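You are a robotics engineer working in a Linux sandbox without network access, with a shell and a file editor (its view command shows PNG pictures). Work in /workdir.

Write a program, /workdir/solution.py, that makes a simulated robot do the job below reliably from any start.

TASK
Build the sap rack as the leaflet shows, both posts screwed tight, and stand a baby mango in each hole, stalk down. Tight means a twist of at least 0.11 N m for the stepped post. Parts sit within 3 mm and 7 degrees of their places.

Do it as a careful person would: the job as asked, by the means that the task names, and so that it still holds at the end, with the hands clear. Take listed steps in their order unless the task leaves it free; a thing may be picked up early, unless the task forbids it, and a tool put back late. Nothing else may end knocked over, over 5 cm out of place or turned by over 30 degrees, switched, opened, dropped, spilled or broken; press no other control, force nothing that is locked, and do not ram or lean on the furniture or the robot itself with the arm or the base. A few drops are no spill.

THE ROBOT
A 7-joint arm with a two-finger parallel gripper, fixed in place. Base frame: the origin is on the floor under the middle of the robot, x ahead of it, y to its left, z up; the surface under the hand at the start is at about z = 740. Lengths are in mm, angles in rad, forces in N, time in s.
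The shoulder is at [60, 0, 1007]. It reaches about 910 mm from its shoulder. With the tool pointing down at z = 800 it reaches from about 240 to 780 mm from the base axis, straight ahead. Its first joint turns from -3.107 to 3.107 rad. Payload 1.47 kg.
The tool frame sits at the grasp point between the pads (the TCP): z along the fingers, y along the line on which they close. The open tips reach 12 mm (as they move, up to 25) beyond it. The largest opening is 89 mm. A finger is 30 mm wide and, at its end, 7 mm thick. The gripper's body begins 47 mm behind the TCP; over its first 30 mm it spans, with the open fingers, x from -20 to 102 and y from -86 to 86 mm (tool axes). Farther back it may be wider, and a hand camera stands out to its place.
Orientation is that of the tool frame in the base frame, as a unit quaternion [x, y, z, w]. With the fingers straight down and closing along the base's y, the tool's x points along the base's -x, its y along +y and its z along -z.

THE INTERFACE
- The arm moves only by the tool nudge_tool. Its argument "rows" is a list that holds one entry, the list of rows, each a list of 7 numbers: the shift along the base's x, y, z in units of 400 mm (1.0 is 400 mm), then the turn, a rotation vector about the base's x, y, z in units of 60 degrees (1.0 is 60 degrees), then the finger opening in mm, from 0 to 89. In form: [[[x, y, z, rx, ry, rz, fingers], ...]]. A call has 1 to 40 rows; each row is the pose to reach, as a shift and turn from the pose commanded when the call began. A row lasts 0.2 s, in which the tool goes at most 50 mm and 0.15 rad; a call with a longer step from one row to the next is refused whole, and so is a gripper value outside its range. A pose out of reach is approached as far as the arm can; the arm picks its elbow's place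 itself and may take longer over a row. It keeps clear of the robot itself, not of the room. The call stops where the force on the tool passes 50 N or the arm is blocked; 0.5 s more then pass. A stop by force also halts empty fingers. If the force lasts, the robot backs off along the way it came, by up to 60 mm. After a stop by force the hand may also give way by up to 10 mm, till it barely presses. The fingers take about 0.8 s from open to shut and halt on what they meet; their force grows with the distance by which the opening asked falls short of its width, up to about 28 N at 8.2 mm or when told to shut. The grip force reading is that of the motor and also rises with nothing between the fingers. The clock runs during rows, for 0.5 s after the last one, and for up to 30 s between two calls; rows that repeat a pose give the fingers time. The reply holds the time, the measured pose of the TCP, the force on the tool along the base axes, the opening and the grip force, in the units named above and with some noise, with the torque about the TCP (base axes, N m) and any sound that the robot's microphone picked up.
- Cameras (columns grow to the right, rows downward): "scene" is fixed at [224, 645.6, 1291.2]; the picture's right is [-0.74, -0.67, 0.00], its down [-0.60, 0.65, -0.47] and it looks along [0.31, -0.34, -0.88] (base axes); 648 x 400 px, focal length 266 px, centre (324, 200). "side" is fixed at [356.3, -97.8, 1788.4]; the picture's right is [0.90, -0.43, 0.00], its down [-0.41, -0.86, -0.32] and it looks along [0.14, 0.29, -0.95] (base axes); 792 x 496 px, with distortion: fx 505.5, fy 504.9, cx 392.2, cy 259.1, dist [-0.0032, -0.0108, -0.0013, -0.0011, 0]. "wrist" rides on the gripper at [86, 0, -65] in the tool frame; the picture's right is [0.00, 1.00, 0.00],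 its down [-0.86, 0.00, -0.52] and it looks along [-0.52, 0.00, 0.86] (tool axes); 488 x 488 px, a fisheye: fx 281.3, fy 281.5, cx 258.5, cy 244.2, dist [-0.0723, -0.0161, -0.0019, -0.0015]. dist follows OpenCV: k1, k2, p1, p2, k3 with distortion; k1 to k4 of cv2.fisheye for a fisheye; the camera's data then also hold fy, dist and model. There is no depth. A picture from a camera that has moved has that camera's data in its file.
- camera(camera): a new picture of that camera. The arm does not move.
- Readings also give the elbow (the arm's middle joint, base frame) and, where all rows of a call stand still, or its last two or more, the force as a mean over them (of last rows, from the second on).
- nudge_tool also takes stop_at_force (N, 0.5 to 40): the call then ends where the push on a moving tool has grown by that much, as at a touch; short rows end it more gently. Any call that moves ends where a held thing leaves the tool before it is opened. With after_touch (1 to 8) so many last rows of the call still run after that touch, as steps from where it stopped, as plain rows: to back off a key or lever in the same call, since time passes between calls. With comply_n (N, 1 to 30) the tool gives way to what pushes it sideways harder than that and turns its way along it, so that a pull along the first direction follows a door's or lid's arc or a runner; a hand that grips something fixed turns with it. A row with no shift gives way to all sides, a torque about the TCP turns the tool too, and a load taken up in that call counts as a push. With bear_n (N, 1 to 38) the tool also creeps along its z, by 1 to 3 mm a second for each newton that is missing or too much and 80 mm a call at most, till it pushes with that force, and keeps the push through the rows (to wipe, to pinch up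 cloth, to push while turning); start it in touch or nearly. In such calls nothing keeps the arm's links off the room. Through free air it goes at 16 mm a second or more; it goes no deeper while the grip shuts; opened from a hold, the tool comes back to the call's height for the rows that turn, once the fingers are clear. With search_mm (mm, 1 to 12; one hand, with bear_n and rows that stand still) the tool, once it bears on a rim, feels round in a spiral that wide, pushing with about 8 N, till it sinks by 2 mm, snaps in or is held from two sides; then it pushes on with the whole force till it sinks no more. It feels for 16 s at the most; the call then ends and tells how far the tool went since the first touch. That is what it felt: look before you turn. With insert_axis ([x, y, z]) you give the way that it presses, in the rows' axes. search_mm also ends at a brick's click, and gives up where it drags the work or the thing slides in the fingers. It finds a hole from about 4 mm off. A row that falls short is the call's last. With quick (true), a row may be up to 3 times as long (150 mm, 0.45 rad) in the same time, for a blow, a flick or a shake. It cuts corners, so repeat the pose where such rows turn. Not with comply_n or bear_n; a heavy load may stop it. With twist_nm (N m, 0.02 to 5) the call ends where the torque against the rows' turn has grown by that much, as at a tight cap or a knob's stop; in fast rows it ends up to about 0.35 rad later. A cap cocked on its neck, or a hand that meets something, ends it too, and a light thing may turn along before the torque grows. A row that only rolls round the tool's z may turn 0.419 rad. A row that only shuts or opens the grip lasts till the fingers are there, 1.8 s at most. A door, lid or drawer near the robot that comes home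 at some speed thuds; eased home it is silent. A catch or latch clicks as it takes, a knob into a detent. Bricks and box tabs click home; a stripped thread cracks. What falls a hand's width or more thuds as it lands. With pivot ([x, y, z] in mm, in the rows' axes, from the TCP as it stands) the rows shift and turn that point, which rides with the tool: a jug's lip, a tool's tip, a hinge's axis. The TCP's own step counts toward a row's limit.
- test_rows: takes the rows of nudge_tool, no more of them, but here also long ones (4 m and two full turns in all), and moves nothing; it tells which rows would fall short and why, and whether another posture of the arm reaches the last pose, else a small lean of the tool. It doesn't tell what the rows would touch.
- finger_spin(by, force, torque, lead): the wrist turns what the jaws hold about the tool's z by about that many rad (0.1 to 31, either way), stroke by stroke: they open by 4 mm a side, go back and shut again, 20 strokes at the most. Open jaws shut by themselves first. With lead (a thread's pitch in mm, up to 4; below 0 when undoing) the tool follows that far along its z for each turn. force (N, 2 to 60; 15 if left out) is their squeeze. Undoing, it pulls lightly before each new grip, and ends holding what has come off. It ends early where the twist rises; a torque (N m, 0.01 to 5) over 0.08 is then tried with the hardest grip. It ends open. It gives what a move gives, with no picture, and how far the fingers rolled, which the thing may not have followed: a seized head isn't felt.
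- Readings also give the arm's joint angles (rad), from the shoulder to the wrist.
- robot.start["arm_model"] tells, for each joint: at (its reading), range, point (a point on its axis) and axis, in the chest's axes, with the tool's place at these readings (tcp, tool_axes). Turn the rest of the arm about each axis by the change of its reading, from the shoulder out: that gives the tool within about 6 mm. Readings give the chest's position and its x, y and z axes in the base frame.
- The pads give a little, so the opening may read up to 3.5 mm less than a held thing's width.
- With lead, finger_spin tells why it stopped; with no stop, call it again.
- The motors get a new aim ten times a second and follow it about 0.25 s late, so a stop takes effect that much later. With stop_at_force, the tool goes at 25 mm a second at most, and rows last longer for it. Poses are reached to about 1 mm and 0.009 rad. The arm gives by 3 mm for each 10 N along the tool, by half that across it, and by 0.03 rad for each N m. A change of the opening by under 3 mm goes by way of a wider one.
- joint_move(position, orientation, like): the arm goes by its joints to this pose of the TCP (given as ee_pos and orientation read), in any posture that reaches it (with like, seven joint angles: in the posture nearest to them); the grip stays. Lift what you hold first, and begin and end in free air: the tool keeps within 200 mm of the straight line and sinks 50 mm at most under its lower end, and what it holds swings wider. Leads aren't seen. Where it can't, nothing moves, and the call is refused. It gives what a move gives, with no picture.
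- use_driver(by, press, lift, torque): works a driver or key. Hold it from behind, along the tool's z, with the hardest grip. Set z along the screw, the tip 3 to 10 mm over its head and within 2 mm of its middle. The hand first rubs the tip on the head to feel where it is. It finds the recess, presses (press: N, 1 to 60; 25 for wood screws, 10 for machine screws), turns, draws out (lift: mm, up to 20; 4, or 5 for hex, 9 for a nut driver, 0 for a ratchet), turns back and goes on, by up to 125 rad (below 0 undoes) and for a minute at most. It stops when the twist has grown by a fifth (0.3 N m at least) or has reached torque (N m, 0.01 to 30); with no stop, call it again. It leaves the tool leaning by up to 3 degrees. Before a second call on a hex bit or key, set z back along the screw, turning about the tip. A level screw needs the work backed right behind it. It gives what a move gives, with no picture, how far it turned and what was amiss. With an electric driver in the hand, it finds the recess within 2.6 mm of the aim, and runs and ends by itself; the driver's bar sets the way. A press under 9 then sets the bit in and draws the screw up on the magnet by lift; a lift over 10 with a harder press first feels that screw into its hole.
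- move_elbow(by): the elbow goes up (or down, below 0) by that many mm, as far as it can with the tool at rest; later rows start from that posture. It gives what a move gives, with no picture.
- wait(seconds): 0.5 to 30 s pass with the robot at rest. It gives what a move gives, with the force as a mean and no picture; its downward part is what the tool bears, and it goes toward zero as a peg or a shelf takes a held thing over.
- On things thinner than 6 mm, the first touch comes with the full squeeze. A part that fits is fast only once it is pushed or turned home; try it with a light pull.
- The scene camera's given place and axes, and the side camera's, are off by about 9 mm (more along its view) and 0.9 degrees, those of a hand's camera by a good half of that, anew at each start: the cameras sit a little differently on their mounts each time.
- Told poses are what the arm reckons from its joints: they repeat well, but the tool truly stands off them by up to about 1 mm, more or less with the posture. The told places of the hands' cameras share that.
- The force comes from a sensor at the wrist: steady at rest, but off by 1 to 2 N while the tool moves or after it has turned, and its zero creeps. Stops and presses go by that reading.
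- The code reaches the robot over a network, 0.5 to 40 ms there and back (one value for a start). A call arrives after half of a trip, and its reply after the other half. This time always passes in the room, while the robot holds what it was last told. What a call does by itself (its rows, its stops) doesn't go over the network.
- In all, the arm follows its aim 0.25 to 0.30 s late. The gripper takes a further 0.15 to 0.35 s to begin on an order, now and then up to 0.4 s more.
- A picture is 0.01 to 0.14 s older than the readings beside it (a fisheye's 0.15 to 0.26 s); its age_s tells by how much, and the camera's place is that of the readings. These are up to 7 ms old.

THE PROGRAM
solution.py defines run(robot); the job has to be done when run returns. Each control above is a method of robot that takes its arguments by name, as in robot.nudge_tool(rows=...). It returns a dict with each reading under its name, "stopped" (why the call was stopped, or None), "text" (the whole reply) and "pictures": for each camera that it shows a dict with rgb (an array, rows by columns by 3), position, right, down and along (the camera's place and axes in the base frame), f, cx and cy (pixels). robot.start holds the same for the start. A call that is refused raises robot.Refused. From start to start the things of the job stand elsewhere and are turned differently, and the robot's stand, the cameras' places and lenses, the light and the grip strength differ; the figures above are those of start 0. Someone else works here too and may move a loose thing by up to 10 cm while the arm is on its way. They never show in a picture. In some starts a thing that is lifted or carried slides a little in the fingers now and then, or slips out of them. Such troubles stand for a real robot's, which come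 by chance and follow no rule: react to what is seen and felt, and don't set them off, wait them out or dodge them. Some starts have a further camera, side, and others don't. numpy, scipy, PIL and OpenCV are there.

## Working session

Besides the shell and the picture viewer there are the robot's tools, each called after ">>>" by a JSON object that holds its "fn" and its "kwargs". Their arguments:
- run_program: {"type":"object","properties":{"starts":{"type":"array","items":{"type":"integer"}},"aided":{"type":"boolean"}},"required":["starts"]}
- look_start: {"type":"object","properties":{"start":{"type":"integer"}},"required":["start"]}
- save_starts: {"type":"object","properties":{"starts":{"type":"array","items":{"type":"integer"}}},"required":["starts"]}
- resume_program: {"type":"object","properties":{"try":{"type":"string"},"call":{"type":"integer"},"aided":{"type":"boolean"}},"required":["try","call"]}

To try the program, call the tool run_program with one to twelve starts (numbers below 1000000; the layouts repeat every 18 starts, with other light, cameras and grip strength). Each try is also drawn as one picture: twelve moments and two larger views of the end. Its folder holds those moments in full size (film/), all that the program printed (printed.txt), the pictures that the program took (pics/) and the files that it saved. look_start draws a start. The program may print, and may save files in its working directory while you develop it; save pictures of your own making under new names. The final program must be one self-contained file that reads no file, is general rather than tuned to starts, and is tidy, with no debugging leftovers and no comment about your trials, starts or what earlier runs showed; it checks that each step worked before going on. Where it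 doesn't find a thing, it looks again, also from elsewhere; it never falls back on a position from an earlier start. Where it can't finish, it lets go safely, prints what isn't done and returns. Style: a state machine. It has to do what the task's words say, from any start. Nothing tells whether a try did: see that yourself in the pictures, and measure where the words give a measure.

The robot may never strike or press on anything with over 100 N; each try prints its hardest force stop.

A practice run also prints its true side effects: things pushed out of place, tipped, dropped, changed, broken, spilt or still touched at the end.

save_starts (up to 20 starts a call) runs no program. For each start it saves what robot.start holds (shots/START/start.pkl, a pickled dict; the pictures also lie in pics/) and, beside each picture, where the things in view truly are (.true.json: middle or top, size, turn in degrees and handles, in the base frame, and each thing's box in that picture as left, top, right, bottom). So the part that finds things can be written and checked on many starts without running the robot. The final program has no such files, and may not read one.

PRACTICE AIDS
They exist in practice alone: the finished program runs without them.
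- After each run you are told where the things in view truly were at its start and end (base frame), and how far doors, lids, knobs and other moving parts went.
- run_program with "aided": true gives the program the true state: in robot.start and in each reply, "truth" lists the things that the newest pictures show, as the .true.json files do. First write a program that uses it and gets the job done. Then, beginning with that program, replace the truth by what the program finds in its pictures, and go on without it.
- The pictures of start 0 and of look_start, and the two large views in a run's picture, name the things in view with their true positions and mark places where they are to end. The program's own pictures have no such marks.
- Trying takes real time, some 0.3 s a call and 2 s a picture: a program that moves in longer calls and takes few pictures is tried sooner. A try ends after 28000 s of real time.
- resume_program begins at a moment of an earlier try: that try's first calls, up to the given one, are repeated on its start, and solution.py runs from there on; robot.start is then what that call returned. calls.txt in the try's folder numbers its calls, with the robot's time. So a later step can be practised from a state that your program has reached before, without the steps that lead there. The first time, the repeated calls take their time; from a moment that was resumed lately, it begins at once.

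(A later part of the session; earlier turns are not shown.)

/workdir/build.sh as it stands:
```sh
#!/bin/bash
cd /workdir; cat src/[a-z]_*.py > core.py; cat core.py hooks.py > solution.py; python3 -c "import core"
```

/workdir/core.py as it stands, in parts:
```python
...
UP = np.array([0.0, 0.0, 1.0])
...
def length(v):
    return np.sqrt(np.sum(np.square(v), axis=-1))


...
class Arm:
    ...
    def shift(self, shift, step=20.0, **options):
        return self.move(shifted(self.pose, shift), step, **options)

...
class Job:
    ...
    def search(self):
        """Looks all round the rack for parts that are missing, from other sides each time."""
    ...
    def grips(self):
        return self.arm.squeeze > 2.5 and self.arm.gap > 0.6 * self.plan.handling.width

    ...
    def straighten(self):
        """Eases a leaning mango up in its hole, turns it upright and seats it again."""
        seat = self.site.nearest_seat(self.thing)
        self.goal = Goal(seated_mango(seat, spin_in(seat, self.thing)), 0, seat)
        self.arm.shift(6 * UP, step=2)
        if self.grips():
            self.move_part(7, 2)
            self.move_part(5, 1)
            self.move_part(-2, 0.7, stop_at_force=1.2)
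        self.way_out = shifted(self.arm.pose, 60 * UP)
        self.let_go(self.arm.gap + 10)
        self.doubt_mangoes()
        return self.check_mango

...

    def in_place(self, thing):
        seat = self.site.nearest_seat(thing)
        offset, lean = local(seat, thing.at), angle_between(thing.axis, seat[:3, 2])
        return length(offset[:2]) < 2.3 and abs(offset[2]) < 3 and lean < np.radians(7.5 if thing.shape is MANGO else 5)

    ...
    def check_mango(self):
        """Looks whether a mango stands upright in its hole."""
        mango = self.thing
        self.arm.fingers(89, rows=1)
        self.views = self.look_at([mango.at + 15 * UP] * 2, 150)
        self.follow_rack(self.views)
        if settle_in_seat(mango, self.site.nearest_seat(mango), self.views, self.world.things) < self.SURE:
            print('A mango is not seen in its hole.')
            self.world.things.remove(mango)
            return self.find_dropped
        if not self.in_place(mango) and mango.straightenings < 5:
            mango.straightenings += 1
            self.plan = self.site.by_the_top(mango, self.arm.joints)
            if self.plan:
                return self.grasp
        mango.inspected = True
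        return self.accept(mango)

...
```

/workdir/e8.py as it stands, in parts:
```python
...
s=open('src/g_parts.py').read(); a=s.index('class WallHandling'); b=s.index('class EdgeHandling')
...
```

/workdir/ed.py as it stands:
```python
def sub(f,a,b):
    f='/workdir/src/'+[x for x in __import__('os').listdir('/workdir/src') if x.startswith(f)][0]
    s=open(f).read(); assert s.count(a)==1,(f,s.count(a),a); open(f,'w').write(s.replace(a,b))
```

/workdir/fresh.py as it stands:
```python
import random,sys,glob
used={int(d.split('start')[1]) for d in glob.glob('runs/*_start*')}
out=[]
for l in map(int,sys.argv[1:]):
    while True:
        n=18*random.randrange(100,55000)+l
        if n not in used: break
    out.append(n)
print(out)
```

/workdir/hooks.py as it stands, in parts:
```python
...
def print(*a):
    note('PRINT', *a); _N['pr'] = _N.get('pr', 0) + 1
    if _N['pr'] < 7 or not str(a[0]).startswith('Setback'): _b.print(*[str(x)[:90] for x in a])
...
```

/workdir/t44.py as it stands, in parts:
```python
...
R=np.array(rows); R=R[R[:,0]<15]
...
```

```bash
cd /workdir && cat hooks.py; grep -n "def settle_in_seat" -B2 -A32 core.py; grep -n "def seated_mango" -A22 core.py; grep -n "def spin_in" -A10 core.py; grep -n "class Mango" -A60 core.py
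```

```text
# ================================================================ development hooks
import time as _time, pickle as _pickle, builtins as _b, traceback as _tb
np.set_printoptions(precision=1, suppress=True, linewidth=200)
_f = open('log.txt', 'a'); _N = {'calls': 0, 'pics': 0, 'truth': [], 'job': None}
def note(*a): _b.print(*a, file=_f, flush=True)
def print(*a):
    note('PRINT', *a); _N['pr'] = _N.get('pr', 0) + 1
    if _N['pr'] < 7 or not str(a[0]).startswith('Setback'): _b.print(*[str(x)[:90] for x in a])
def _tr(thing):
    c = {REST: (0, 0, 9), GUIDE: (0, 0, 9), TRAY: (0, 0, 8), POST: (0, 0, 51), LEAFLET: (0, 96.5, 132.5)}.get(thing.shape, (0, 0, 0))
    c = place(thing.pose, c); name = {LEAFLET: 'sap rack leaflet'}.get(thing.shape, thing.shape.name)
    k = 2 if thing.shape in (POST, MANGO) else 0; d = thing.pose[:3, k] * (-1 if thing.shape is MANGO else 1)
    s = f'{name[-6:]} {c} y{np.degrees(heading(d)):.1f} e{np.degrees(np.arcsin(d[2])):.1f} lk{thing.likeness:.2f}'
    T = [t for t in _N['truth'] if t['name'] == name]
    if T:
        t = min(T, key=lambda t: length(t['centre'] - c))
        s += f" | err {c - t['centre']} true y{t['yaw']:.0f} t{t['tilt']}"
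    return s
class _Robot:
    def __init__(s, r): s.r, s.start, s.Refused = r, r.start, r.Refused
    def __getattr__(s, name):
        def f(**k):
            _N['calls'] += 1; o = {a: b for a, b in k.items() if a not in ('rows', 'like', 'position', 'orientation', 'camera', 'seconds')}
            try: r = getattr(s.r, name)(**k)
            except s.Refused as e: note(f'  #{_N["calls"]} {name} REFUSED', e, k if name == 'joint_move' else ''); raise
            if r.get('truth'): _N['truth'] = r['truth']
            if name == 'camera':
                _N['pics'] += 1; j = _N['job']; c = dict(r['pictures']['wrist']); c['rgb'] = cv2.imencode('.png', c['rgb'])[1]
                _pickle.dump(dict(cam=c, tool=j.arm.pose, gap=j.arm.gap, mount=j.arm.mount.correction, truth=r.get('truth'), hold=j.hold, thing=j.thing and (j.thing.shape.name, j.thing.pose),
                    things=[(t.shape.name, t.pose) for t in j.world.things]), open(f'p{_N["pics"]:03d}.pkl', 'wb'))
                note(f'  #{_N["calls"]} pic {_N["pics"]}')
            elif name != 'wait':
                x = {a: b for a, b in r.items() if a not in _KEYS and not a.startswith('stopped')}
                like = f' dq{np.abs(np.array(k["like"]) - r["joint angles"]).max():.2f} J{np.array(r["joint angles"])}' if name == 'joint_move' else ''
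                note(f'  #{_N["calls"]} {name[:6]} t{r["time"]:.0f} {np.array(r["ee_pos"])} F{np.array(r.get("mean force", r["contact_force"]))} g{r["finger_gap"]}/{r["gripper_force"]}{like}', o or '', r['stopped'] or '', x or '')
            return r
        return f
_KEYS = ['stopped', 'text', 'time', 'ee_pos', 'orientation', 'contact_force', 'wrist_torque', 'finger_gap', 'gripper_force', 'joint angles', 'elbow', 'chest position', 'chest axes', 'pictures', 'truth', 'mean force', "joints allow a turn about the tool's z of"]
def _wrap(name):
    f = getattr(Job, name)
    def g(self, *a, **k):
        t0 = _time.process_time()
        if name not in ('see_in_hand', 'aim'): note(f'== {name} after #{_N["calls"]}')
        if name in ('choose', 'recover', 'carry', 'locate', 'check_mango') and self.site: _save(self, name)
        try: return f(self, *a, **k)
        finally:
            if name in ('calibrate', 'map_out', 'search', 'find_dropped'):
                note('   mount', self.arm.mount.correction[:3, 3], np.degrees(turn_between(pose(), self.arm.mount.correction)))
                for t in self.world.things:
                    if t.shape.name != 'slab' or t.shape is SHIRTS: note('   ', _tr(t))
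            elif name in ('locate', 'see_in_hand', 'check', 'check_mango', 'grasp', 'straighten'):
                note(f'   >{name}', _tr(self.thing))
                if name == 'locate' and self.plan: note(f'   plan {type(self.plan.handling).__name__[:4]} roll {self.plan.roll:.0f} cost {self.plan.cost:.1f} slant {np.degrees(np.arccos(np.clip(-self.plan.hold[2, 2], -1, 1))):.0f} roll {np.degrees(np.arcsin(self.plan.pick.tool[2, 1])):.0f} cam {self.plan.hold[2, 0] < 0} pull {self.plan.pull}')
                if name == 'see_in_hand' and self.hold is not None: X = inverse(self.hold); note('   inhand', X[:3, 3], np.degrees(turn_between(inverse(self.plan.hold), X)))
                if name[:5] == 'check': note('   >rack', _tr(self.site.rack), 'local', local(self.site.rack.pose, self.thing.at), np.degrees(self.thing.axis[:2]))
            elif name == 'aim': note('   goal', self.goal.pose[:3, 3], _tr(self.site.rack))
            if _time.process_time() - t0 > 8: note(f'   cpu {_time.process_time() - t0:.0f}s')
    setattr(Job, name, g)
for _n in 'survey calibrate map_out search choose locate grasp haul see_in_hand carry aim set_down screw tighten slip_on stand check check_mango inspect recover give_up straighten put_back find_rack find_dropped turn_over lift'.split():
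    if hasattr(Job, _n): _wrap(_n)
_SH = {'rest': REST, 'guide': GUIDE, 'tray': TRAY, 'post': POST, 'mango': MANGO, 'leaflet': LEAFLET, 'board': BOARD, 'shirts': SHIRTS}
_HS = list(HANDLING.values()) + FALLEN_RAIL_HANDLINGS
def _save(j, state):
    import os
    fn = f's_{_N["calls"]:04d}.pkl'
    if os.path.exists(fn): return
    things = list(j.world.things); extra = [t for t in (j.thing, j.site.board) if t is not None and t not in things]; al = things + extra
    def key(sh): return next((k for k, v in _SH.items() if v is sh), None) or (*sh.half, sh.height)
    p = j.plan
    _pickle.dump(dict(time=j.arm.reading['time'], ee=j.arm.reading['ee_pos'], state=state, calls=_N['calls'], pics=_N['pics'], mount=j.arm.mount.correction, opening=j.arm.opening, n=len(things),
        things=[(key(t.shape), {k: v for k, v in vars(t).items() if k not in ('shape', 'riders')}) for t in al], rack=al.index(j.site.rack), board=al.index(j.site.board),
        riders=[al.index(t) for t in j.site.rack.riders], thing=al.index(j.thing) if j.thing else None, camera=j.arm.camera,
        handling=p and _HS.index(p.handling), plan=p and (vars(p.pick), p.hold, p.opening, p.cost, p.pull, p.arc, p.roll), plain={k: v for k, v in vars(j).items() if v is None or isinstance(v, (int, float, np.ndarray))}), open(fn, 'wb'))
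def _load(j, start):
    import glob
    for fn in sorted(glob.glob(globals().get('_SNAP', '/workdir/runs/*/s_*.pkl')))[::-1]:
        d = _pickle.load(open(fn, 'rb'))
        if '_SNAP' in globals() or abs(d['time'] - start['time']) < 0.3 and length(np.subtract(d['ee'], start['ee_pos'])) < 1: break
    else: raise RuntimeError('no snapshot')
    note('RESUMED', fn); al = []
    for k, v in d['things']:
        t = Thing(_SH[k] if isinstance(k, str) else Slab(*k[:3]), v['pose']); vars(t).update(v); al.append(t)
    vars(j).update({k: v for k, v in d['plain'].items() if k in vars(j)}); j.setbacks = 0
    j.world.things = al[:d['n']]; j.site = Site(j.planner, al[d['rack']]); j.site.board = al[d['board']]; j.site.rack.riders = [al[k] for k in d['riders']]
    j.thing = None if d['thing'] is None else al[d['thing']]
    if d['plan']: j.plan = Transfer(_HS[d['handling']] if 'handling' in d else HANDLING[j.thing.shape], Visit(**d['plan'][0]), *d['plan'][1:])
    j.arm.mount.correction, j.arm.mount.known, j.arm.opening, j.arm.camera = d['mount'], True, d['opening'], d['camera']
    _N['calls'], _N['pics'] = d['calls'], d['pics']
    real = j.survey
    def first(): j.survey = real; return globals().get('experiment', lambda j, s: s)(j, getattr(j, d['state']))
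    j.survey = first
def run(robot):
    _N['truth'] = robot.start.get('truth') or []
    Job.MOST_SETBACKS = 9 if _N["truth"] else 25
    r = _Robot(robot)
    if robot.start['time'] > 0.5:
        import glob
        r.start = dict(robot.start); r.start['pictures'] = _pickle.load(open('/workdir/shots/0/start.pkl', 'rb'))['pictures']
    j = _N['job'] = Job(r)
    try:
        if robot.start['time'] > 0.5: _load(j, robot.start)
        j.run()
    except Exception: note(_tb.format_exc()); _b.print('CRASH', _tb.format_exc()[-400:])
    note('END', _N['calls'], 'calls', _N['pics'], 'pics', j.setbacks, 'setbacks', f'cpu {_time.process_time():.0f}')
813-
814-
815:def settle_in_seat(mango, seat, views, others):
816-    """Fits a mango that stands in a hole, trying the ways it may lean. Gives its likeness."""
817-    spin, fitted = spin_in(seat, mango), []
818-    leans = [(0, 0, 0), (0.16, 0, 0), (-0.16, 0, 0), (0, 0.16, 0), (0, -0.16, 0)]
819-    for turned, lean in itertools.product((0, np.pi / 2, -np.pi / 2, np.pi), leans):
820-        mango.pose = seated_mango(seat, spin + turned, lean)
821-        fit([mango], views, [resting_prior(mango)], (8, 4, 2), others)
822-        fitted.append((misfit(mango, views, others), mango.pose))
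823-        if lean == leans[-1] and min(error for error, _ in fitted) < 0.6:
824-            break
825-    mango.pose = min(fitted, key=lambda pair: pair[0])[1]
826-    mango.likeness = likeness(mango, views, others)
827-    return mango.likeness
828-
829-
830-def fit_in_hand(shape, hold, view, gap, others):
831-    """The part between the pads as the picture shows it, or None if the fingers hide it. It may have slid or swung."""
832-    looks, fitted = shape.gripped(hold[:3, 1], gap), []
833-    if len(visible_outline(Thing(looks[0], view.tool @ inverse(hold)), view, others)[0]) < 20:
834-        return None
835-    weights = np.diag(1 / np.array([1.5, 1, 1.5, 0.02, 0.04, 0.02])) @ np.kron(np.eye(2), view.tool[:3, :3].T)
836-    for (slide, swing), look in itertools.product([(0, 0), (0, 0.25), (0, -0.25), (12, 0), (0, 0.55), (0, -0.55)], looks):
837-        thing = Thing(look, shifted(view.tool @ pose(turn([0, swing, 0])) @ inverse(hold), -slide * UP))
838-        for reaches in ((14, 7), (4, 3)):
839-            fit([thing], [view], [(thing.pose, weights)], reaches, others)
840-        thing.likeness = likeness(thing, [view], others)
841-        fitted.append(thing)
842-        if thing.likeness > 0.75:
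843-            break
844-    return max(fitted, key=lambda thing: thing.likeness + 0.12 * (thing is fitted[0]))
845-
846-
847-def discover(shape, chart, allowed, others, count, least):
806:def seated_mango(seat, spin, lean=(0, 0, 0)):
807-    """The pose of a mango in a seat, turned by `spin` and leaning by a rotation vector."""
808-    return seat @ pose(turn(lean) @ turn(spin * UP) @ turn([0, 0.04, 0]), Mango.SEAT_POINT[2] * UP) @ pose(position=-Mango.SEAT_POINT)
809-
810-
811-def spin_in(seat, thing):
812-    return heading(thing.pose[:3, 0] @ seat[:3, :3])
813-
814-
815-def settle_in_seat(mango, seat, views, others):
816-    """Fits a mango that stands in a hole, trying the ways it may lean. Gives its likeness."""
817-    spin, fitted = spin_in(seat, mango), []
818-    leans = [(0, 0, 0), (0.16, 0, 0), (-0.16, 0, 0), (0, 0.16, 0), (0, -0.16, 0)]
819-    for turned, lean in itertools.product((0, np.pi / 2, -np.pi / 2, np.pi), leans):
820-        mango.pose = seated_mango(seat, spin + turned, lean)
821-        fit([mango], views, [resting_prior(mango)], (8, 4, 2), others)
822-        fitted.append((misfit(mango, views, others), mango.pose))
823-        if lean == leans[-1] and min(error for error, _ in fitted) < 0.6:
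824-            break
825-    mango.pose = min(fitted, key=lambda pair: pair[0])[1]
826-    mango.likeness = likeness(mango, views, others)
827-    return mango.likeness
828-
811:def spin_in(seat, thing):
812-    return heading(thing.pose[:3, 0] @ seat[:3, :3])
813-
814-
815-def settle_in_seat(mango, seat, views, others):
816-    """Fits a mango that stands in a hole, trying the ways it may lean. Gives its likeness."""
817-    spin, fitted = spin_in(seat, mango), []
818-    leans = [(0, 0, 0), (0.16, 0, 0), (-0.16, 0, 0), (0, 0.16, 0), (0, -0.16, 0)]
819-    for turned, lean in itertools.product((0, np.pi / 2, -np.pi / 2, np.pi), leans):
820-        mango.pose = seated_mango(seat, spin + turned, lean)
821-        fit([mango], views, [resting_prior(mango)], (8, 4, 2), others)
266:class Mango(Shape):
267-    """A baby mango. Origin: its middle, z from the stalk to the tip, x to where both ends bend."""
268-    name = 'baby mango'
269-    cue = 'green'
270-    HALF, FLATNESS = 54.6, 0.9
271-    SEAT_POINT = np.array([3.0, 0, -43.0])      # the middle of the girth on which it sits in a hole
272-    WIDE = (-2.0, -2.1, 5.8, -4.35, 26.6)
273-    BEND = (2.2, 2.75, 5.5, -0.35, -0.45)
274-
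275-    def __init__(self):
276-        t, a = np.meshgrid(np.sin(np.linspace(-1.54, 1.54, 51)), np.arange(60) * np.pi / 30, indexing='ij')
277-        self.grid = self.surface(t, a)
278-        self.normals = unit(np.cross(self.surface(t, a + 1e-4) - self.grid, self.surface(t + 1e-6, a) - self.grid))
279-
280-    def surface(self, t, a):
281-        radius = np.polyval(self.WIDE, t) * np.sqrt(1 - t * t)
282-        return np.stack([np.polyval(self.BEND, t) + radius * np.cos(a), self.FLATNESS * radius * np.sin(a), self.HALF * t], -1)
283-
284-    def distance(self, p):
285-        t = p[..., 2] / self.HALF
286-        wide = np.polyval(self.WIDE, np.clip(t, -1, 1))
287-        x, y = (p[..., 0] - np.polyval(self.BEND, np.clip(t, -1, 1))) / wide, p[..., 1] / (self.FLATNESS * wide)
288-        k = np.sqrt(x * x + y * y + t * t) + 1e-6
289-        return k * (k - 1) / (np.sqrt((x / wide) ** 2 + (y / (self.FLATNESS * wide)) ** 2 + (t / self.HALF) ** 2) + 1e-9)
290-
291-    def width_between(self, hold):
292-        """How wide it is where the pads of a tool at this pose would meet it."""
293-        x, y, z = local(hold, self.grid.reshape(-1, 3)).T
294-        between = y[(np.abs(x) < 15) & (z < finger_reach(50) + 5.5)]
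295-        return np.ptp(between) if len(between) else 50.0
296-
297-    def gripped(self, across, gap):
298-        """It is squeezed a little, and above the table it is no greener than what lies behind it."""
299-        looks, depth = [Mango(), Mango()], self.grid @ across
300-        squeeze = max(1 - (gap + 0.6) / np.ptp(depth), 0) * (depth - (depth.max() + depth.min()) / 2)
301-        for look, cue in zip(looks, ('green', 'colour')):
302-            look.cue, look.grid = cue, self.grid - squeeze[..., None] * across
303-        return looks
304-
305-    def outline(self, eye):
306-        points, normals = self.grid.reshape(-1, 3), self.normals.reshape(-1, 3)
307-        seen = local(axes_pose([0.6, 0.7, 0.4], -eye, eye), points)
308-        hull = cv2.convexHull((1000 * seen[:, :2] / seen[:, 2:]).astype(np.float32), returnPoints=False)[:, 0]
309-        return points[hull], normals[hull]
310-
311-
312-class Leaflet(Shape):
313-    """A stiff sheet that leans on a strut. Origin: the middle of its lower edge, y to its back."""
314-    name = 'leaflet'
315-    cue = 'colour'
316-    berth, tolerance = 6.0, 3.0
317-    HALF, BACK, HEIGHT, DEPTH = 210.0, 134.0, 265.0, 193.0
318-
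319-    def __init__(self):
320-        x, y, z = self.HALF, self.BACK, self.HEIGHT
321-        corners = [(-x, 0, 0), (x, 0, 0), (x, y, z), (-x, y, z)]
322-        self.edges = np.vstack([segment(corners[k - 1], corners[k], 10) for k in range(4)])
323-
324-    def distance(self, p):
325-        front = (p[..., 2] * self.BACK - p[..., 1] * self.HEIGHT) / np.hypot(self.BACK, self.HEIGHT)
326-        return block(np.abs(p[..., 0]) - self.HALF, np.maximum(front, p[..., 2] - self.HEIGHT), p[..., 1] - self.DEPTH)
--
1309:class MangoHandling(Handling):
1310-    FINGER_ROOM = 4.6
1311-    NEUTRAL_SLANT = 1.0         # let go from flatter fingers, it tips a little toward the hand
1312-
1313-    def holds(self, thing):
1314-        return [(slanted_hold(thing, slant, roll, -3 if slant < 1.6 else -8, 7 if slant < 1.6 else -7, 8.5, self.width, rise),
1315-                 4 * abs(roll) + rise / 3 + 6 * min(abs(slant - self.NEUTRAL_SLANT), 0.5))
1316-                for slant in degrees(35, 42, 50, 58, 66, 74, 84, 105, 125, 140) for roll in degrees(-30, -15, 0, 15, 30)
1317-                for rise in (0, 3, 6)]
1318-
1319-    def tugs(self, thing):
1320-        return [(slanted_hold(thing, slant, roll, along, 7 * np.sign(np.cos(slant)), 8.5, self.width, rise, skew),
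1321-                 4 * abs(roll) + 12 * abs(skew) + abs(along + 5) / 15 + rise / 3)
1322-                for slant in degrees(35, 50, 65, 80, 100, 115, 130, 145) for roll in degrees(*range(-30, 31, 10))
1323-                for skew in degrees(*range(-36, 37, 9)) for along in (-25, -5, 15) for rise in (0, 3, 6)]
1324-
1325-    def seatings(self, hold, seat):
1326-        if hold[2, 2] > 0:
1327-            return []
1328-        upright = seated_mango(pose(), 0)
1329-        fingers = (upright @ hold)[:3, 2]
1330-        tipping = np.clip(0.45 * (angle_between(fingers, -UP) - self.NEUTRAL_SLANT), 0, 0.075)
1331-        upright = stepped(upright, np.r_[0, 0, 0, tipping * unit(np.cross(UP, fingers))])
1332-        balls = hand_balls(round(self.width))
1333-        lowest = np.min(place(upright @ hold, balls[:, :3])[:, 2] - balls[:, 3], where=length(balls[:, :3]) < 45, initial=99)
1334-        plate = Tray.FLOOR + GUIDE.seat + Rail.PLATE - SEATS[-1][1][2]
1335-        fall = max(plate + self.FINGER_ROOM - lowest, 0)
1336-        return [Goal(seat @ flat_pose((fall + more) * UP, yaw) @ upright, max(fall + more - 30, 0) / 2.5, seat)
1337-                for yaw in full_turn(15) for more in (0, 7) if fall + more < 45]
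1338-
1339-    def resting_places(self, hold, thing, site):
1340-        goals = []
1341-        for x, y, yaw in itertools.product((-360, 360), (-100, 0, 100), full_turn(30)):
1342-            rest = site.board.pose @ flat_pose((x, y, BOARD.height), yaw) @ laid_level(thing)
1343-            outward = (rest[:3, 3] - site.shoulder) * [1, 1, 0]
1344-            goals.append(Goal(rest, self.DETOUR + max(length(outward) - 480, 0) / 50 + 2 * (1 + rest[:3, 2] @ unit(outward))))
1345-        return goals
1346-
1347-
1348-def laid_level(thing):
1349-    """A lying thing's pose on a level surface, with the same side up as it has now."""
1350-    rest = STANCES[thing.shape][0].rest
1351-    roll = heading(rest[2, :2]) - heading(thing.pose[2, :2])
1352-    return rest @ pose(turn(roll * UP))
1353-
1354-
1355-HANDLING = {POST: PostHandling(width=20, opening=34, release=34, lift=70, drop=45),
1356-            REST: RailHandling(width=56, opening=68, release=68, lift=125, drop=110),
1357-            GUIDE: RailHandling(width=78, opening=89, release=89, lift=70, drop=50),
1358-            MANGO: MangoHandling(width=52, opening=70, release=58, lift=85, drop=90, doubt=3.5, likeness=0.62)}
1359-FALLEN_RAIL_HANDLINGS = [WallHandling(width=Rail.WALL, opening=20, release=20, lift=60, drop=110),
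1360-                         EdgeHandling(width=Rail.HEIGHT, opening=32, release=32, lift=60, drop=70),
1361-                         StripHandling(width=12, opening=32, release=32, lift=60, drop=70)]
1362-
1363-
1364-def way_up(tools):
1365-    """The steepest direction that leads straight out from between the open fingers."""
1366-    return unit(UP - tools[..., :3, 1] * tools[..., 2:3, 1])
1367-
1368-
1369-class Site:
```

```bash
cd /workdir && cat t44.py | head -50; grep -A1 '>check_mango' runs/044_start99536/log.txt | head -20; ls runs/044_start99536 | head -20; ls runs/045_start424775/pics | tail -8; cat runs/045_start424775/printed.txt
```

```text
# aided: measured vs true offsets of mangoes at check_mango
from rp import *
import glob,re,sys
rows=[]
for pre in sys.argv[1:]:
  for f in sorted(glob.glob(f'runs/{pre}*/log.txt')):
    run=f.split('/')[1]; L=open(f).read().split('\n'); n=0
    for i,l in enumerate(L):
        m=re.search(r' pic (\d+)',l)
        if m: n=int(m.group(1))
        if '>check_mango' in l and 'true' in l:
            T=pickle.load(open(f'runs/{run}/p{n:03d}.pkl','rb'))['truth']
            v=lambda s:np.array(list(map(float,s.split())))
            B=re.findall(r'\[([^\]]*)\]',l); c=v(B[0]); err=v(B[1]); tilt=float(re.search(r' t(\d+)',l).group(1)); e=float(re.search(r' e(-?[\d.]+)',l).group(1))
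            loc=v(re.findall(r'local \[([^\]]*)\]',L[i+1])[0]); k=round(loc[0]/76)
            g=[t for t in T if t['name']=='rest rail']
            if not g: continue
            y=np.radians(-45 if abs(g[0]['yaw']%90-45)<10 else -90); ry=float(re.search(r' y(-?[\d.]+)',L[i+1]).group(1)); y=np.radians(ry)
            seat=np.array(g[0]['centre'][:2])+k*76*np.array([np.cos(y),np.sin(y)])
            rows.append((np.hypot(loc[0]-76*k,loc[1]),length((c-err)[:2]-seat),90-abs(e),tilt))
R=np.array(rows); R=R[R[:,0]<15]
for lo,hi in ((0,1),(1,1.5),(1.5,2),(2,2.3),(2.3,3),(3,4),(4,15)):
    S=R[(R[:,0]>=lo)&(R[:,0]<hi)]
    if len(S): print(lo,hi,len(S),'true off',np.percentile(S[:,1],[10,50,90,100]),'lean',np.percentile(S[:,2],[10,50,90]),'true tilt',np.percentile(S[:,3],[10,50,90,100]))
   >check_mango  mango [473.3 318.8 817.8] y-74.3 e-84.6 lk0.82
   >rack p tray [473.2 318.2 754.8] y-45.0 e0.1 lk0.90 local [-0.3  0.5 71. ] [-1.4  5.2]
--
   >check_mango  mango [531.  270.1 819.2] y-99.4 e-76.3 lk0.92
   >rack p tray [473.4 318.4 754.9] y-45.0 e0.0 lk0.94 local [74.8  6.6 72.3] [ 2.2 13.4]
--
   >check_mango  mango [527.6 264.4 819.6] y-15.5 e-87.5 lk0.75
   >rack p tray [473.1 318.4 755. ] y-45.0 e0.1 lk0.92 local [76.8  0.3 72.6] [-2.4  0.7]
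--
   >check_mango  mango [577.9 208.  819.4] y24.8 e-82.9 lk0.86
   >rack p tray [473.5 318.6 755.1] y-45.0 e0.0 lk0.91 local [152.1  -4.3  72.3] [-6.4 -3. ]
--
   >check_mango  mango [578.7 209.7 819.2] y-19.2 e-84.1 lk0.73
   >rack p tray [473.2 318.5 754.6] y-45.0 e0.0 lk0.90 local [151.5  -2.2  72.6] [-5.6  1.9]
--
   >check_mango  mango [423.1 371.7 818.8] y-136.2 e-84.5 lk0.80
   >rack p tray [473.2 318.5 754.7] y-45.1 e0.1 lk0.88 local [-73.    2.1  72.2] [4.  3.8]
--
   >check_mango  mango [420.2 371.8 818.6] y-66.3 e-85.7 lk0.89
   >rack p tray [473.1 318.4 754.8] y-45.1 e-0.0 lk0.93 local [-75.1   0.3  71.8] [-1.7  3.9]
calls.txt
film
film.png
log.txt
p001.pkl
p002.pkl
p003.pkl
p004.pkl
p005.pkl
p006.pkl
p007.pkl
p008.pkl
p009.pkl
p010.pkl
p011.pkl
p012.pkl
p013.pkl
p014.pkl
p015.pkl
p016.pkl
442_wrist.json
442_wrist.png
445_wrist.json
445_wrist.png
449_wrist.json
449_wrist.png
452_wrist.json
452_wrist.png
The sap rack is built and filled.
```

```bash
cd /workdir && cat > t71.py <<'E'
import glob,re,sys,numpy as np
rows=[]; trans=[]; final=[]
v=lambda s:np.array(list(map(float,s.split())))
for pre in sys.argv[1:]:
  for f in sorted(glob.glob(f'runs/{pre}*/log.txt')):
    L=open(f).read().split('\n'); last={}; st=False
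    for i,l in enumerate(L):
        if l.startswith('== straighten'): st=True
        if '>check_mango' in l and 'local' in L[i+1]:
            e=float(re.search(r' e(-?[\d.]+)',l).group(1))
            loc=v(re.findall(r'local \[([^\]]*)\]',L[i+1])[0]); k=round(loc[0]/76)
            off=np.hypot(loc[0]-76*k,loc[1]); lean=90-abs(e)
            if st and k in last: trans.append((*last[k],off,lean))
            elif k in last: rows.append((*last[k],off,lean))
            last[k]=(off,lean); st=False
    final+=list(last.values())
T=np.array(trans); R=np.array(rows); F=np.array(final)
np.set_printoptions(precision=1,suppress=True)
print('final',len(F),np.percentile(F[:,0],[10,25,50,75,90,100]),np.percentile(F[:,1],[10,25,50,75,90,100]))
print('straighten',len(T))
for lo,hi in ((0,2.3),(2.3,3),(3,4),(4,6),(6,15)):
    S=T[(T[:,0]>=lo)&(T[:,0]<hi)]
    if len(S): print(lo,hi,len(S),'after',np.percentile(S[:,2],[10,25,50,75,90,100]),'lean',np.percentile(S[:,3],[10,50,90]), '<1.9: %.2f <2.3: %.2f'%((S[:,2]<1.9).mean(),(S[:,2]<2.3).mean()))
print('repeat looks',len(R),np.percentile(np.abs(R[:,2]-R[:,0]),[50,75,90,100]))
E
python3 t71.py 044 039; python3 t44.py 04 03 02 2>&1 | tail -8
```

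```text
final 60 [0.4 0.8 1.2 1.7 2.  2.2] [2.4 3.4 4.5 5.6 6.1 7.5]
straighten 48
0 2.3 3 after [1.  1.2 1.5 1.6 1.6 1.7] lean [2.4 2.5 2.9] <1.9: 1.00 <2.3: 1.00
2.3 3 16 after [0.8 1.  1.4 2.1 2.6 3.1] lean [1.8 2.6 4.1] <1.9: 0.69 <2.3: 0.81
3 4 14 after [0.8 1.  1.4 1.7 1.8 2. ] lean [2.4 4.1 4.4] <1.9: 0.93 <2.3: 1.00
4 6 4 after [0.6 0.9 1.2 1.7 2.  2.3] lean [2.8 4.3 5.5] <1.9: 0.75 <2.3: 1.00
6 15 11 after [0.6 1.  1.1 1.7 1.9 2. ] lean [2.5 4.3 6.6] <1.9: 0.82 <2.3: 1.00
repeat looks 80 [0.4 0.8 1.1 5.1]
0 1 72 true off [0.  1.  1.6 2.2] lean [3.2 4.8 6. ] true tilt [88.1 90.  91.9 93. ]
1 1.5 53 true off [0.6 1.  2.  2.3] lean [2.6 4.5 5.6] true tilt [89. 91. 92. 93.]
1.5 2 51 true off [1.  1.5 2.2 2.4] lean [2.2 3.8 6.8] true tilt [88. 90. 93. 95.]
2 2.3 16 true off [1.2 2.  2.5 3.2] lean [2.9 4.2 6.8] true tilt [86.5 91.5 93.  93. ]
2.3 3 29 true off [1.4 2.2 2.9 4.3] lean [1.4 5.2 7.9] true tilt [88.6 93.  94.  95. ]
3 4 21 true off [2.6 3.2 4.3 4.4] lean [1.5 6.1 8.7] true tilt [86. 93. 96. 96.]
4 15 36 true off [4.2 6.1 7.3 7.5] lean [ 5.9 11.8 13.4] true tilt [ 77.   92.5 103.5 104. ]
```

View /workdir/start0/pics/000_side.png

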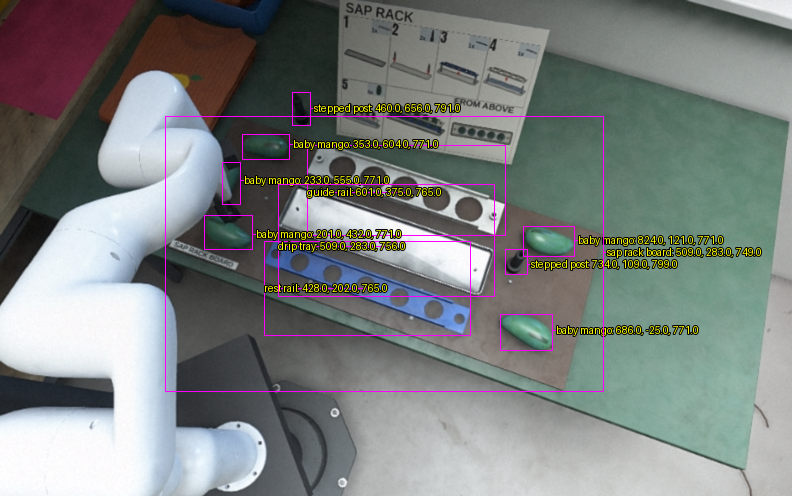

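```bash
cd /workdir && cat ed.py; grep -n "class Job" -A75 src/h_job.py | head -120; grep -n "def grasp" -A50 src/h_job.py; grep -n "def grips" -A8 src/h_job.py; grep -n "def by_the_top" -A22 core.py; grep -n "    def shift" -B22 -A8 src/e_arm.py
```

```text
def sub(f,a,b):
    f='/workdir/src/'+[x for x in __import__('os').listdir('/workdir/src') if x.startswith(f)][0]
    s=open(f).read(); assert s.count(a)==1,(f,s.count(a),a); open(f,'w').write(s.replace(a,b))
5:class Job:
6-    """The state machine. Each state does one step, checks it and returns the next state."""
7-    MOST_SETBACKS, MOST_STEPS, SURE = 25, 700, 0.6
8-
9-    def __init__(self, robot):
10-        self.arm, self.world = Arm(robot), World()
11-        self.kinematics = Kinematics(robot.start)
12-        self.planner = Planner(self.kinematics, self.world)
13-        self.fixtures = [Thing(Slab(65, 65, 330), pose(position=[*self.kinematics.shoulder[:2], TABLE]))]
14-        self.fixtures += [Thing(Slab(40, 40, 90), pose(position=picture['position'] - 30 * UP))
15-                          for name, picture in robot.start['pictures'].items() if name != 'wrist']
16-        self.site = self.thing = self.plan = self.goal = self.taken_at = None
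17-        self.hold = None            # while a thing is in the hand, the tool's pose in its frame
18-        self.way_out = None         # while the hand is down among things, the pose that it came from
19-        self.rack_in_doubt = False
20-        self.views = []
21-        self.setbacks = self.surveys = self.searches = 0
22-
23-    def run(self):
24-        state, steps = self.survey, 0
25-        while state:
26-            steps += 1
27-            if steps > self.MOST_STEPS or self.setbacks > self.MOST_SETBACKS:
28-                state = self.give_up
29-            try:
30-                state = state()
31-            except Setback as setback:
32-                print(f'Setback: {setback}.')
33-                self.setbacks += 1
34-                self.planner.whim += 1.5
35-                state = self.recover
36-
37-    # ------------------------------------------------------------ moving and looking
38-
39-    def travel(self, visit):
40-        gap = round(self.arm.gap)
41-        balls = hand_balls(gap) if self.hold is None else loaded_balls(self.thing.shape, self.hold, gap)
42-        for joints in self.planner.route(self.arm.joints, visit.joints, balls):
43-            self.swing(joints)
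44-
45-    def swing(self, joints, splits=3):
46-        """Goes to a posture by the joints, in halves where the robot refuses the whole."""
47-        try:
48-            stopped = self.arm.swing(self.kinematics.forward(joints[None])[0][0], joints)
49-        except Setback:
50-            if not splits:
51-                raise
52-            self.swing((self.arm.joints + joints) / 2, splits - 1)
53-            self.swing(joints, splits - 1)
54-        else:
55-            self.expect(stopped)
56-
57-    def expect(self, stopped):
58-        if stopped:
59-            raise Setback(f'a move ended early ({stopped})')
60-
61-    def look_from(self, tools):
62-        """Pictures from those of the poses that the hand can take."""
63-        views = []
64-        for tool in tools:
65-            for visit in self.planner.visits(tool[None], np.zeros(3), np.zeros(1), 89, self.arm.joints):
66-                self.travel(visit)
67-                views.append(self.arm.look())
68-        return views
69-
70-    def look_at(self, targets, size):
71-        """A picture of each place, each from another side."""
72-        views = []
73-        for target in targets:
74-            taken = [view.pose[:3, 3] - target for view in views]
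75-            self.travel(self.planner.viewpoint(target, size, self.arm.camera, self.arm.joints, taken))
76-            views.append(self.arm.look())
77-        return views
78-
79-    def back_out(self):
80-        if self.way_out is not None:
262:    def grasp(self):
263-        """Goes down to the part, making sure on the way that it is still there, and grips it."""
264-        thing, plan = self.thing, self.plan
265-        self.arm.fingers(plan.opening, rows=1)
266-        self.travel(plan.pick)
267-        self.way_out = plan.pick.hover
268-        thing.tried.append(plan.pick.tool)
269-        for share in (0.55, 0):
270-            self.views.append(self.arm.look())
271-            fit([thing], self.views, [resting_prior(thing)], (3, 2), self.world.things)
272-            if belied(thing, self.views[-1], self.world.things) and length(thing.at - thing.doubted_at) > 3:
273-                thing.doubted_at = thing.at
274-                raise Setback(f'the {thing.shape.name} may have been moved')
275-            tool = pose(plan.pick.tool[:3, :3], place(thing.pose, plan.hold[:3, 3]))
276-            stopped = self.arm.move(shifted(tool, share * plan.pick.way), step=8 if share else 3, stop_at_force=5)
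277-            if length(self.arm.pose[:3, 3] - tool[:3, 3]) > 3:
278-                self.expect(stopped)
279-        if thing.shape is MANGO:
280-            self.arm.pinch(MANGO.width_between(inverse(thing.pose) @ self.arm.pose))
281-        elif plan.roll:
282-            self.arm.fingers(thing.shape.width - 1.4, rows=6)
283-        else:
284-            self.arm.fingers(0, rows=4)
285-        if not self.grips():
286-            thing.misses += 1
287-            self.arm.fingers(plan.opening)
288-            raise Setback(f'the fingers missed the {thing.shape.name}')
289-        self.world.things.remove(thing)
290-        self.hold, thing.came_from = plan.handling.settled(inverse(thing.pose) @ self.arm.pose), thing.at
291-        self.taken_at = self.arm.pose
292-        if plan.pull is not None:
293-            return self.haul
294-        if plan.roll:
295-            return self.turn_over
296-        if thing.shape is MANGO and thing.stands:
297-            return self.straighten
298-        if thing.shape is POST and self.hold[2, 2] < -0.98 and length(thing.at - self.site.nearest_seat(thing)[:3, 3]) < 7:
299-            return self.tighten
300-        return self.lift
301-
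302-    def lift(self):
303-        """Raises the part, gently at first. A rail goes straight up past the posts, as it may lean on them."""
304-        way = (Post.HEIGHT + 20) * UP if self.thing.shape in RAILS else self.plan.pick.way
305-        if self.arm.shift(unit(way) * 14, step=3.5, stop_at_force=4.5) and self.grips():
306-            self.let_go(self.plan.opening)
307-            raise Setback(f'the {self.thing.shape.name} is caught')
308-        self.way_out = shifted(self.taken_at, way)
309-        self.back_out()
310-        return self.carry
311-
312-    def grips(self):
312:    def grips(self):
313-        return self.arm.squeeze > 2.5 and self.arm.gap > 0.6 * self.plan.handling.width
314-
315-    def haul(self):
316-        """Draws a far part nearer along the table."""
317-        pull = self.plan.pull
318-        self.way_out = shifted(self.way_out, pull)
319-        self.arm.shift(pull[2] * UP, step=4)
320-        self.arm.shift(pull * [1, 1, 0], step=5, stop_at_force=5)
1448:    def by_the_top(self, mango, near):
1449-        """A way to take hold of a mango that stands in a hole. Where room is short, the hand leans less than it does."""
1450-        upright = np.cross(UP, mango.pose[2, :3])
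1451-        holds = [(pose(turn(share * upright), (along / 15, 0, along)) @ slanted_hold(mango, 0, roll, 0, 0, 0, 46), along / 1.5 + 3 * share)
1452-                 for roll in full_turn(10, 180) for along in (19, 21, 23, 25, 28, 31, 34, 38) for share in (0, 0.5, 1)]
1453-        plans = [Transfer(HANDLING[MANGO], pick, inverse(mango.pose) @ pick.tool, opening, pick.cost + extra)
1454-                 for opening, extra in ((60, 0), (53, 2)) for pick in self.picks(mango, HANDLING[MANGO], holds, opening, near)[:1]]
1455-        return min(plans, key=lambda plan: plan.cost, default=None)
1456-
1457-    def roll_over(self, rail, near):
1458-        """A way to raise one end of an upturned rail till the hand points along it, so that the wrist can roll it over."""
1459-        handling, kinematics = HANDLING[rail.shape], self.planner.kinematics
1460-        for pick in self.picks(rail, handling, handling.holds(rail, (-Rail.WALL_HALF, Rail.WALL_HALF)), handling.opening, near):
1461-            hold = inverse(rail.pose) @ pick.tool
1462-            pivot, foot = (place(rail.pose, (x, 0, Rail.HEIGHT / 2)) for x in (hold[0, 3], -np.sign(hold[0, 3]) * Rail.HALF))
1463-            hinge = unit(np.cross(pivot - foot, UP))
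1464-            square = unit(np.cross(pivot - foot, hinge))
1465-            level = axes_pose(pick.tool[:3, 0], square, pivot - length(pick.tool[:3, 3] - pivot) * square)
1466-            arc = np.array([turn_about(foot, a * hinge) @ turn_about(pivot, -2 * a * hinge) @ level for a in np.linspace(0, np.pi / 4, 24)])
1467-            joints, strain = kinematics.solve(arc, np.tile(pick.joints, (len(arc), 1)))
1468-            room = self.planner.hand_room(np.vstack([arc[1:], arc[1:] @ HALF_TURN]), hand_balls(handling.opening), [rail]).min()
1469-            roll = -np.pi * np.sign(joints[-1, 6])
1470-            if np.isfinite(strain).all() and room > Planner.LEAST_ROOM and np.abs(joints[:, 6] + roll).max() < kinematics.high[6] - 0.3:
90-
91-    def take(self, reading):
92-        self.reading, self.pose, self.joints = reading, tool_pose(reading), np.array(reading['joint angles'])
93-        self.gap, self.squeeze = reading['finger_gap'], reading['gripper_force']
94-        return reading['stopped']
95-
96-    def call(self, control, **arguments):
97-        try:
98-            return self.take(getattr(self.robot, control)(**arguments))
99-        except self.robot.Refused as refusal:
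100-            raise Setback(f'the robot refused a move ({refusal})') from None
101-
102-    def follow(self, poses, **options):
103-        rows = [[*(T[:3, 3] - self.pose[:3, 3]) / 400, *turn_between(self.pose, T) / (np.pi / 3), self.opening] for T in poses]
104-        return self.call('nudge_tool', rows=[np.array(rows).tolist()], **options)
105-
106-    def move(self, goal, step=20.0, **options):
107-        """Goes in a straight line, by `step` mm a row."""
108-        change = np.r_[goal[:3, 3] - self.pose[:3, 3], turn_between(self.pose, goal)]
109-        count = int(np.clip(max(length(change[:3]) / step, length(change[3:]) / 0.08) + 1, 1, 39))
110-        return self.follow([stepped(self.pose, change * (k + 1) / count) for k in range(count)] + [goal], **options)
111-
112:    def shift(self, shift, step=20.0, **options):
113-        return self.move(shifted(self.pose, shift), step, **options)
114-
115-    def swing(self, tool, joints):
116-        quaternion = Rotation.from_matrix(tool[:3, :3]).as_quat()
117-        return self.call('joint_move', position=tool[:3, 3].tolist(), orientation=quaternion.tolist(), like=joints.tolist())
118-
119-    def fingers(self, opening, rows=3):
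120-        self.opening = float(np.clip(opening, 0, 89))
```

```bash
cd /workdir && grep -h " finger " runs/04[04]*/log.txt runs/03[0-9]*/log.txt | sed 's/.*lead.: 1.0} //' | sed 's/[-0-9.]\+/N/g' | cut -c1-200 | sort | uniq -c | sort -rn | head; grep -h " finger " runs/044*/log.txt | grep torque | sed 's/.*lead.: 1.0} //' | cut -c1-200 | head -5
cp -r src src_old8
python3 - <<'E'
from ed import sub
sub('h','''        self.arm.shift(6 * UP, step=2)
        if self.grips():
''','''        if not self.arm.shift(6 * UP, step=2) and self.grips():
''')
sub('h','''    def in_place(self, thing):
''','''    def in_place(self, thing, slack=2.3):
''')
sub('h','''length(offset[:2]) < 2.3 and''','''length(offset[:2]) < slack and''')
sub('h','''        if not self.in_place(mango) and mango.straightenings < 5:
''','''        good = self.in_place(mango, slack=1.8) if mango.straightenings < 2 else self.in_place(mango)
        if not good and mango.straightenings < 5:
''')
sub('h','''        """Looks whether a mango stands upright in its hole."""''','''        """Looks whether a mango stands upright in its hole. Till it has been straightened twice, the limit is narrower."""''')
E
./build.sh; diff core.py good_045.py; python3 fresh.py 12 13 14 15 16 17 5 11 6 1 3 9
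```

```text
     60 the twist at the wrist rose to the torque asked for {'fingers rolled': N, 'strokes': N}
     52  {'fingers rolled': N, 'strokes': N}
the twist at the wrist rose to the torque asked for {'fingers rolled': 18.57, 'strokes': 8}
 {'fingers rolled': 16.755, 'strokes': 6}
the twist at the wrist rose to the torque asked for {'fingers rolled': 1.902, 'strokes': 3}
 {'fingers rolled': 16.406, 'strokes': 6}
the twist at the wrist rose to the torque asked for {'fingers rolled': 2.304, 'strokes': 3}
1978c1978,1979
<         if not self.arm.shift(6 * UP, step=2) and self.grips():
---
>         self.arm.shift(6 * UP, step=2)
>         if self.grips():
1994c1995
<     def in_place(self, thing, slack=2.3):
---
>     def in_place(self, thing):
1997c1998
<         return length(offset[:2]) < slack and abs(offset[2]) < 3 and lean < np.radians(7.5 if thing.shape is MANGO else 5)
---
>         return length(offset[:2]) < 2.3 and abs(offset[2]) < 3 and lean < np.radians(7.5 if thing.shape is MANGO else 5)
2021c2022
<         """Looks whether a mango stands upright in its hole. Till it has been straightened twice, the limit is narrower."""
---
>         """Looks whether a mango stands upright in its hole."""
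2030,2031c2031
<         good = self.in_place(mango, slack=1.8) if mango.straightenings < 2 else self.in_place(mango)
<         if not good and mango.straightenings < 5:
---
>         if not self.in_place(mango) and mango.straightenings < 5:
[616098, 161077, 486302, 61467, 966760, 593981, 492953, 620327, 64500, 666001, 921135, 616581]
```

```bash
cd /workdir && cp core.py solution.py && cp core.py good_046.py && cmp core.py solution.py
```

```text
(no output)
```

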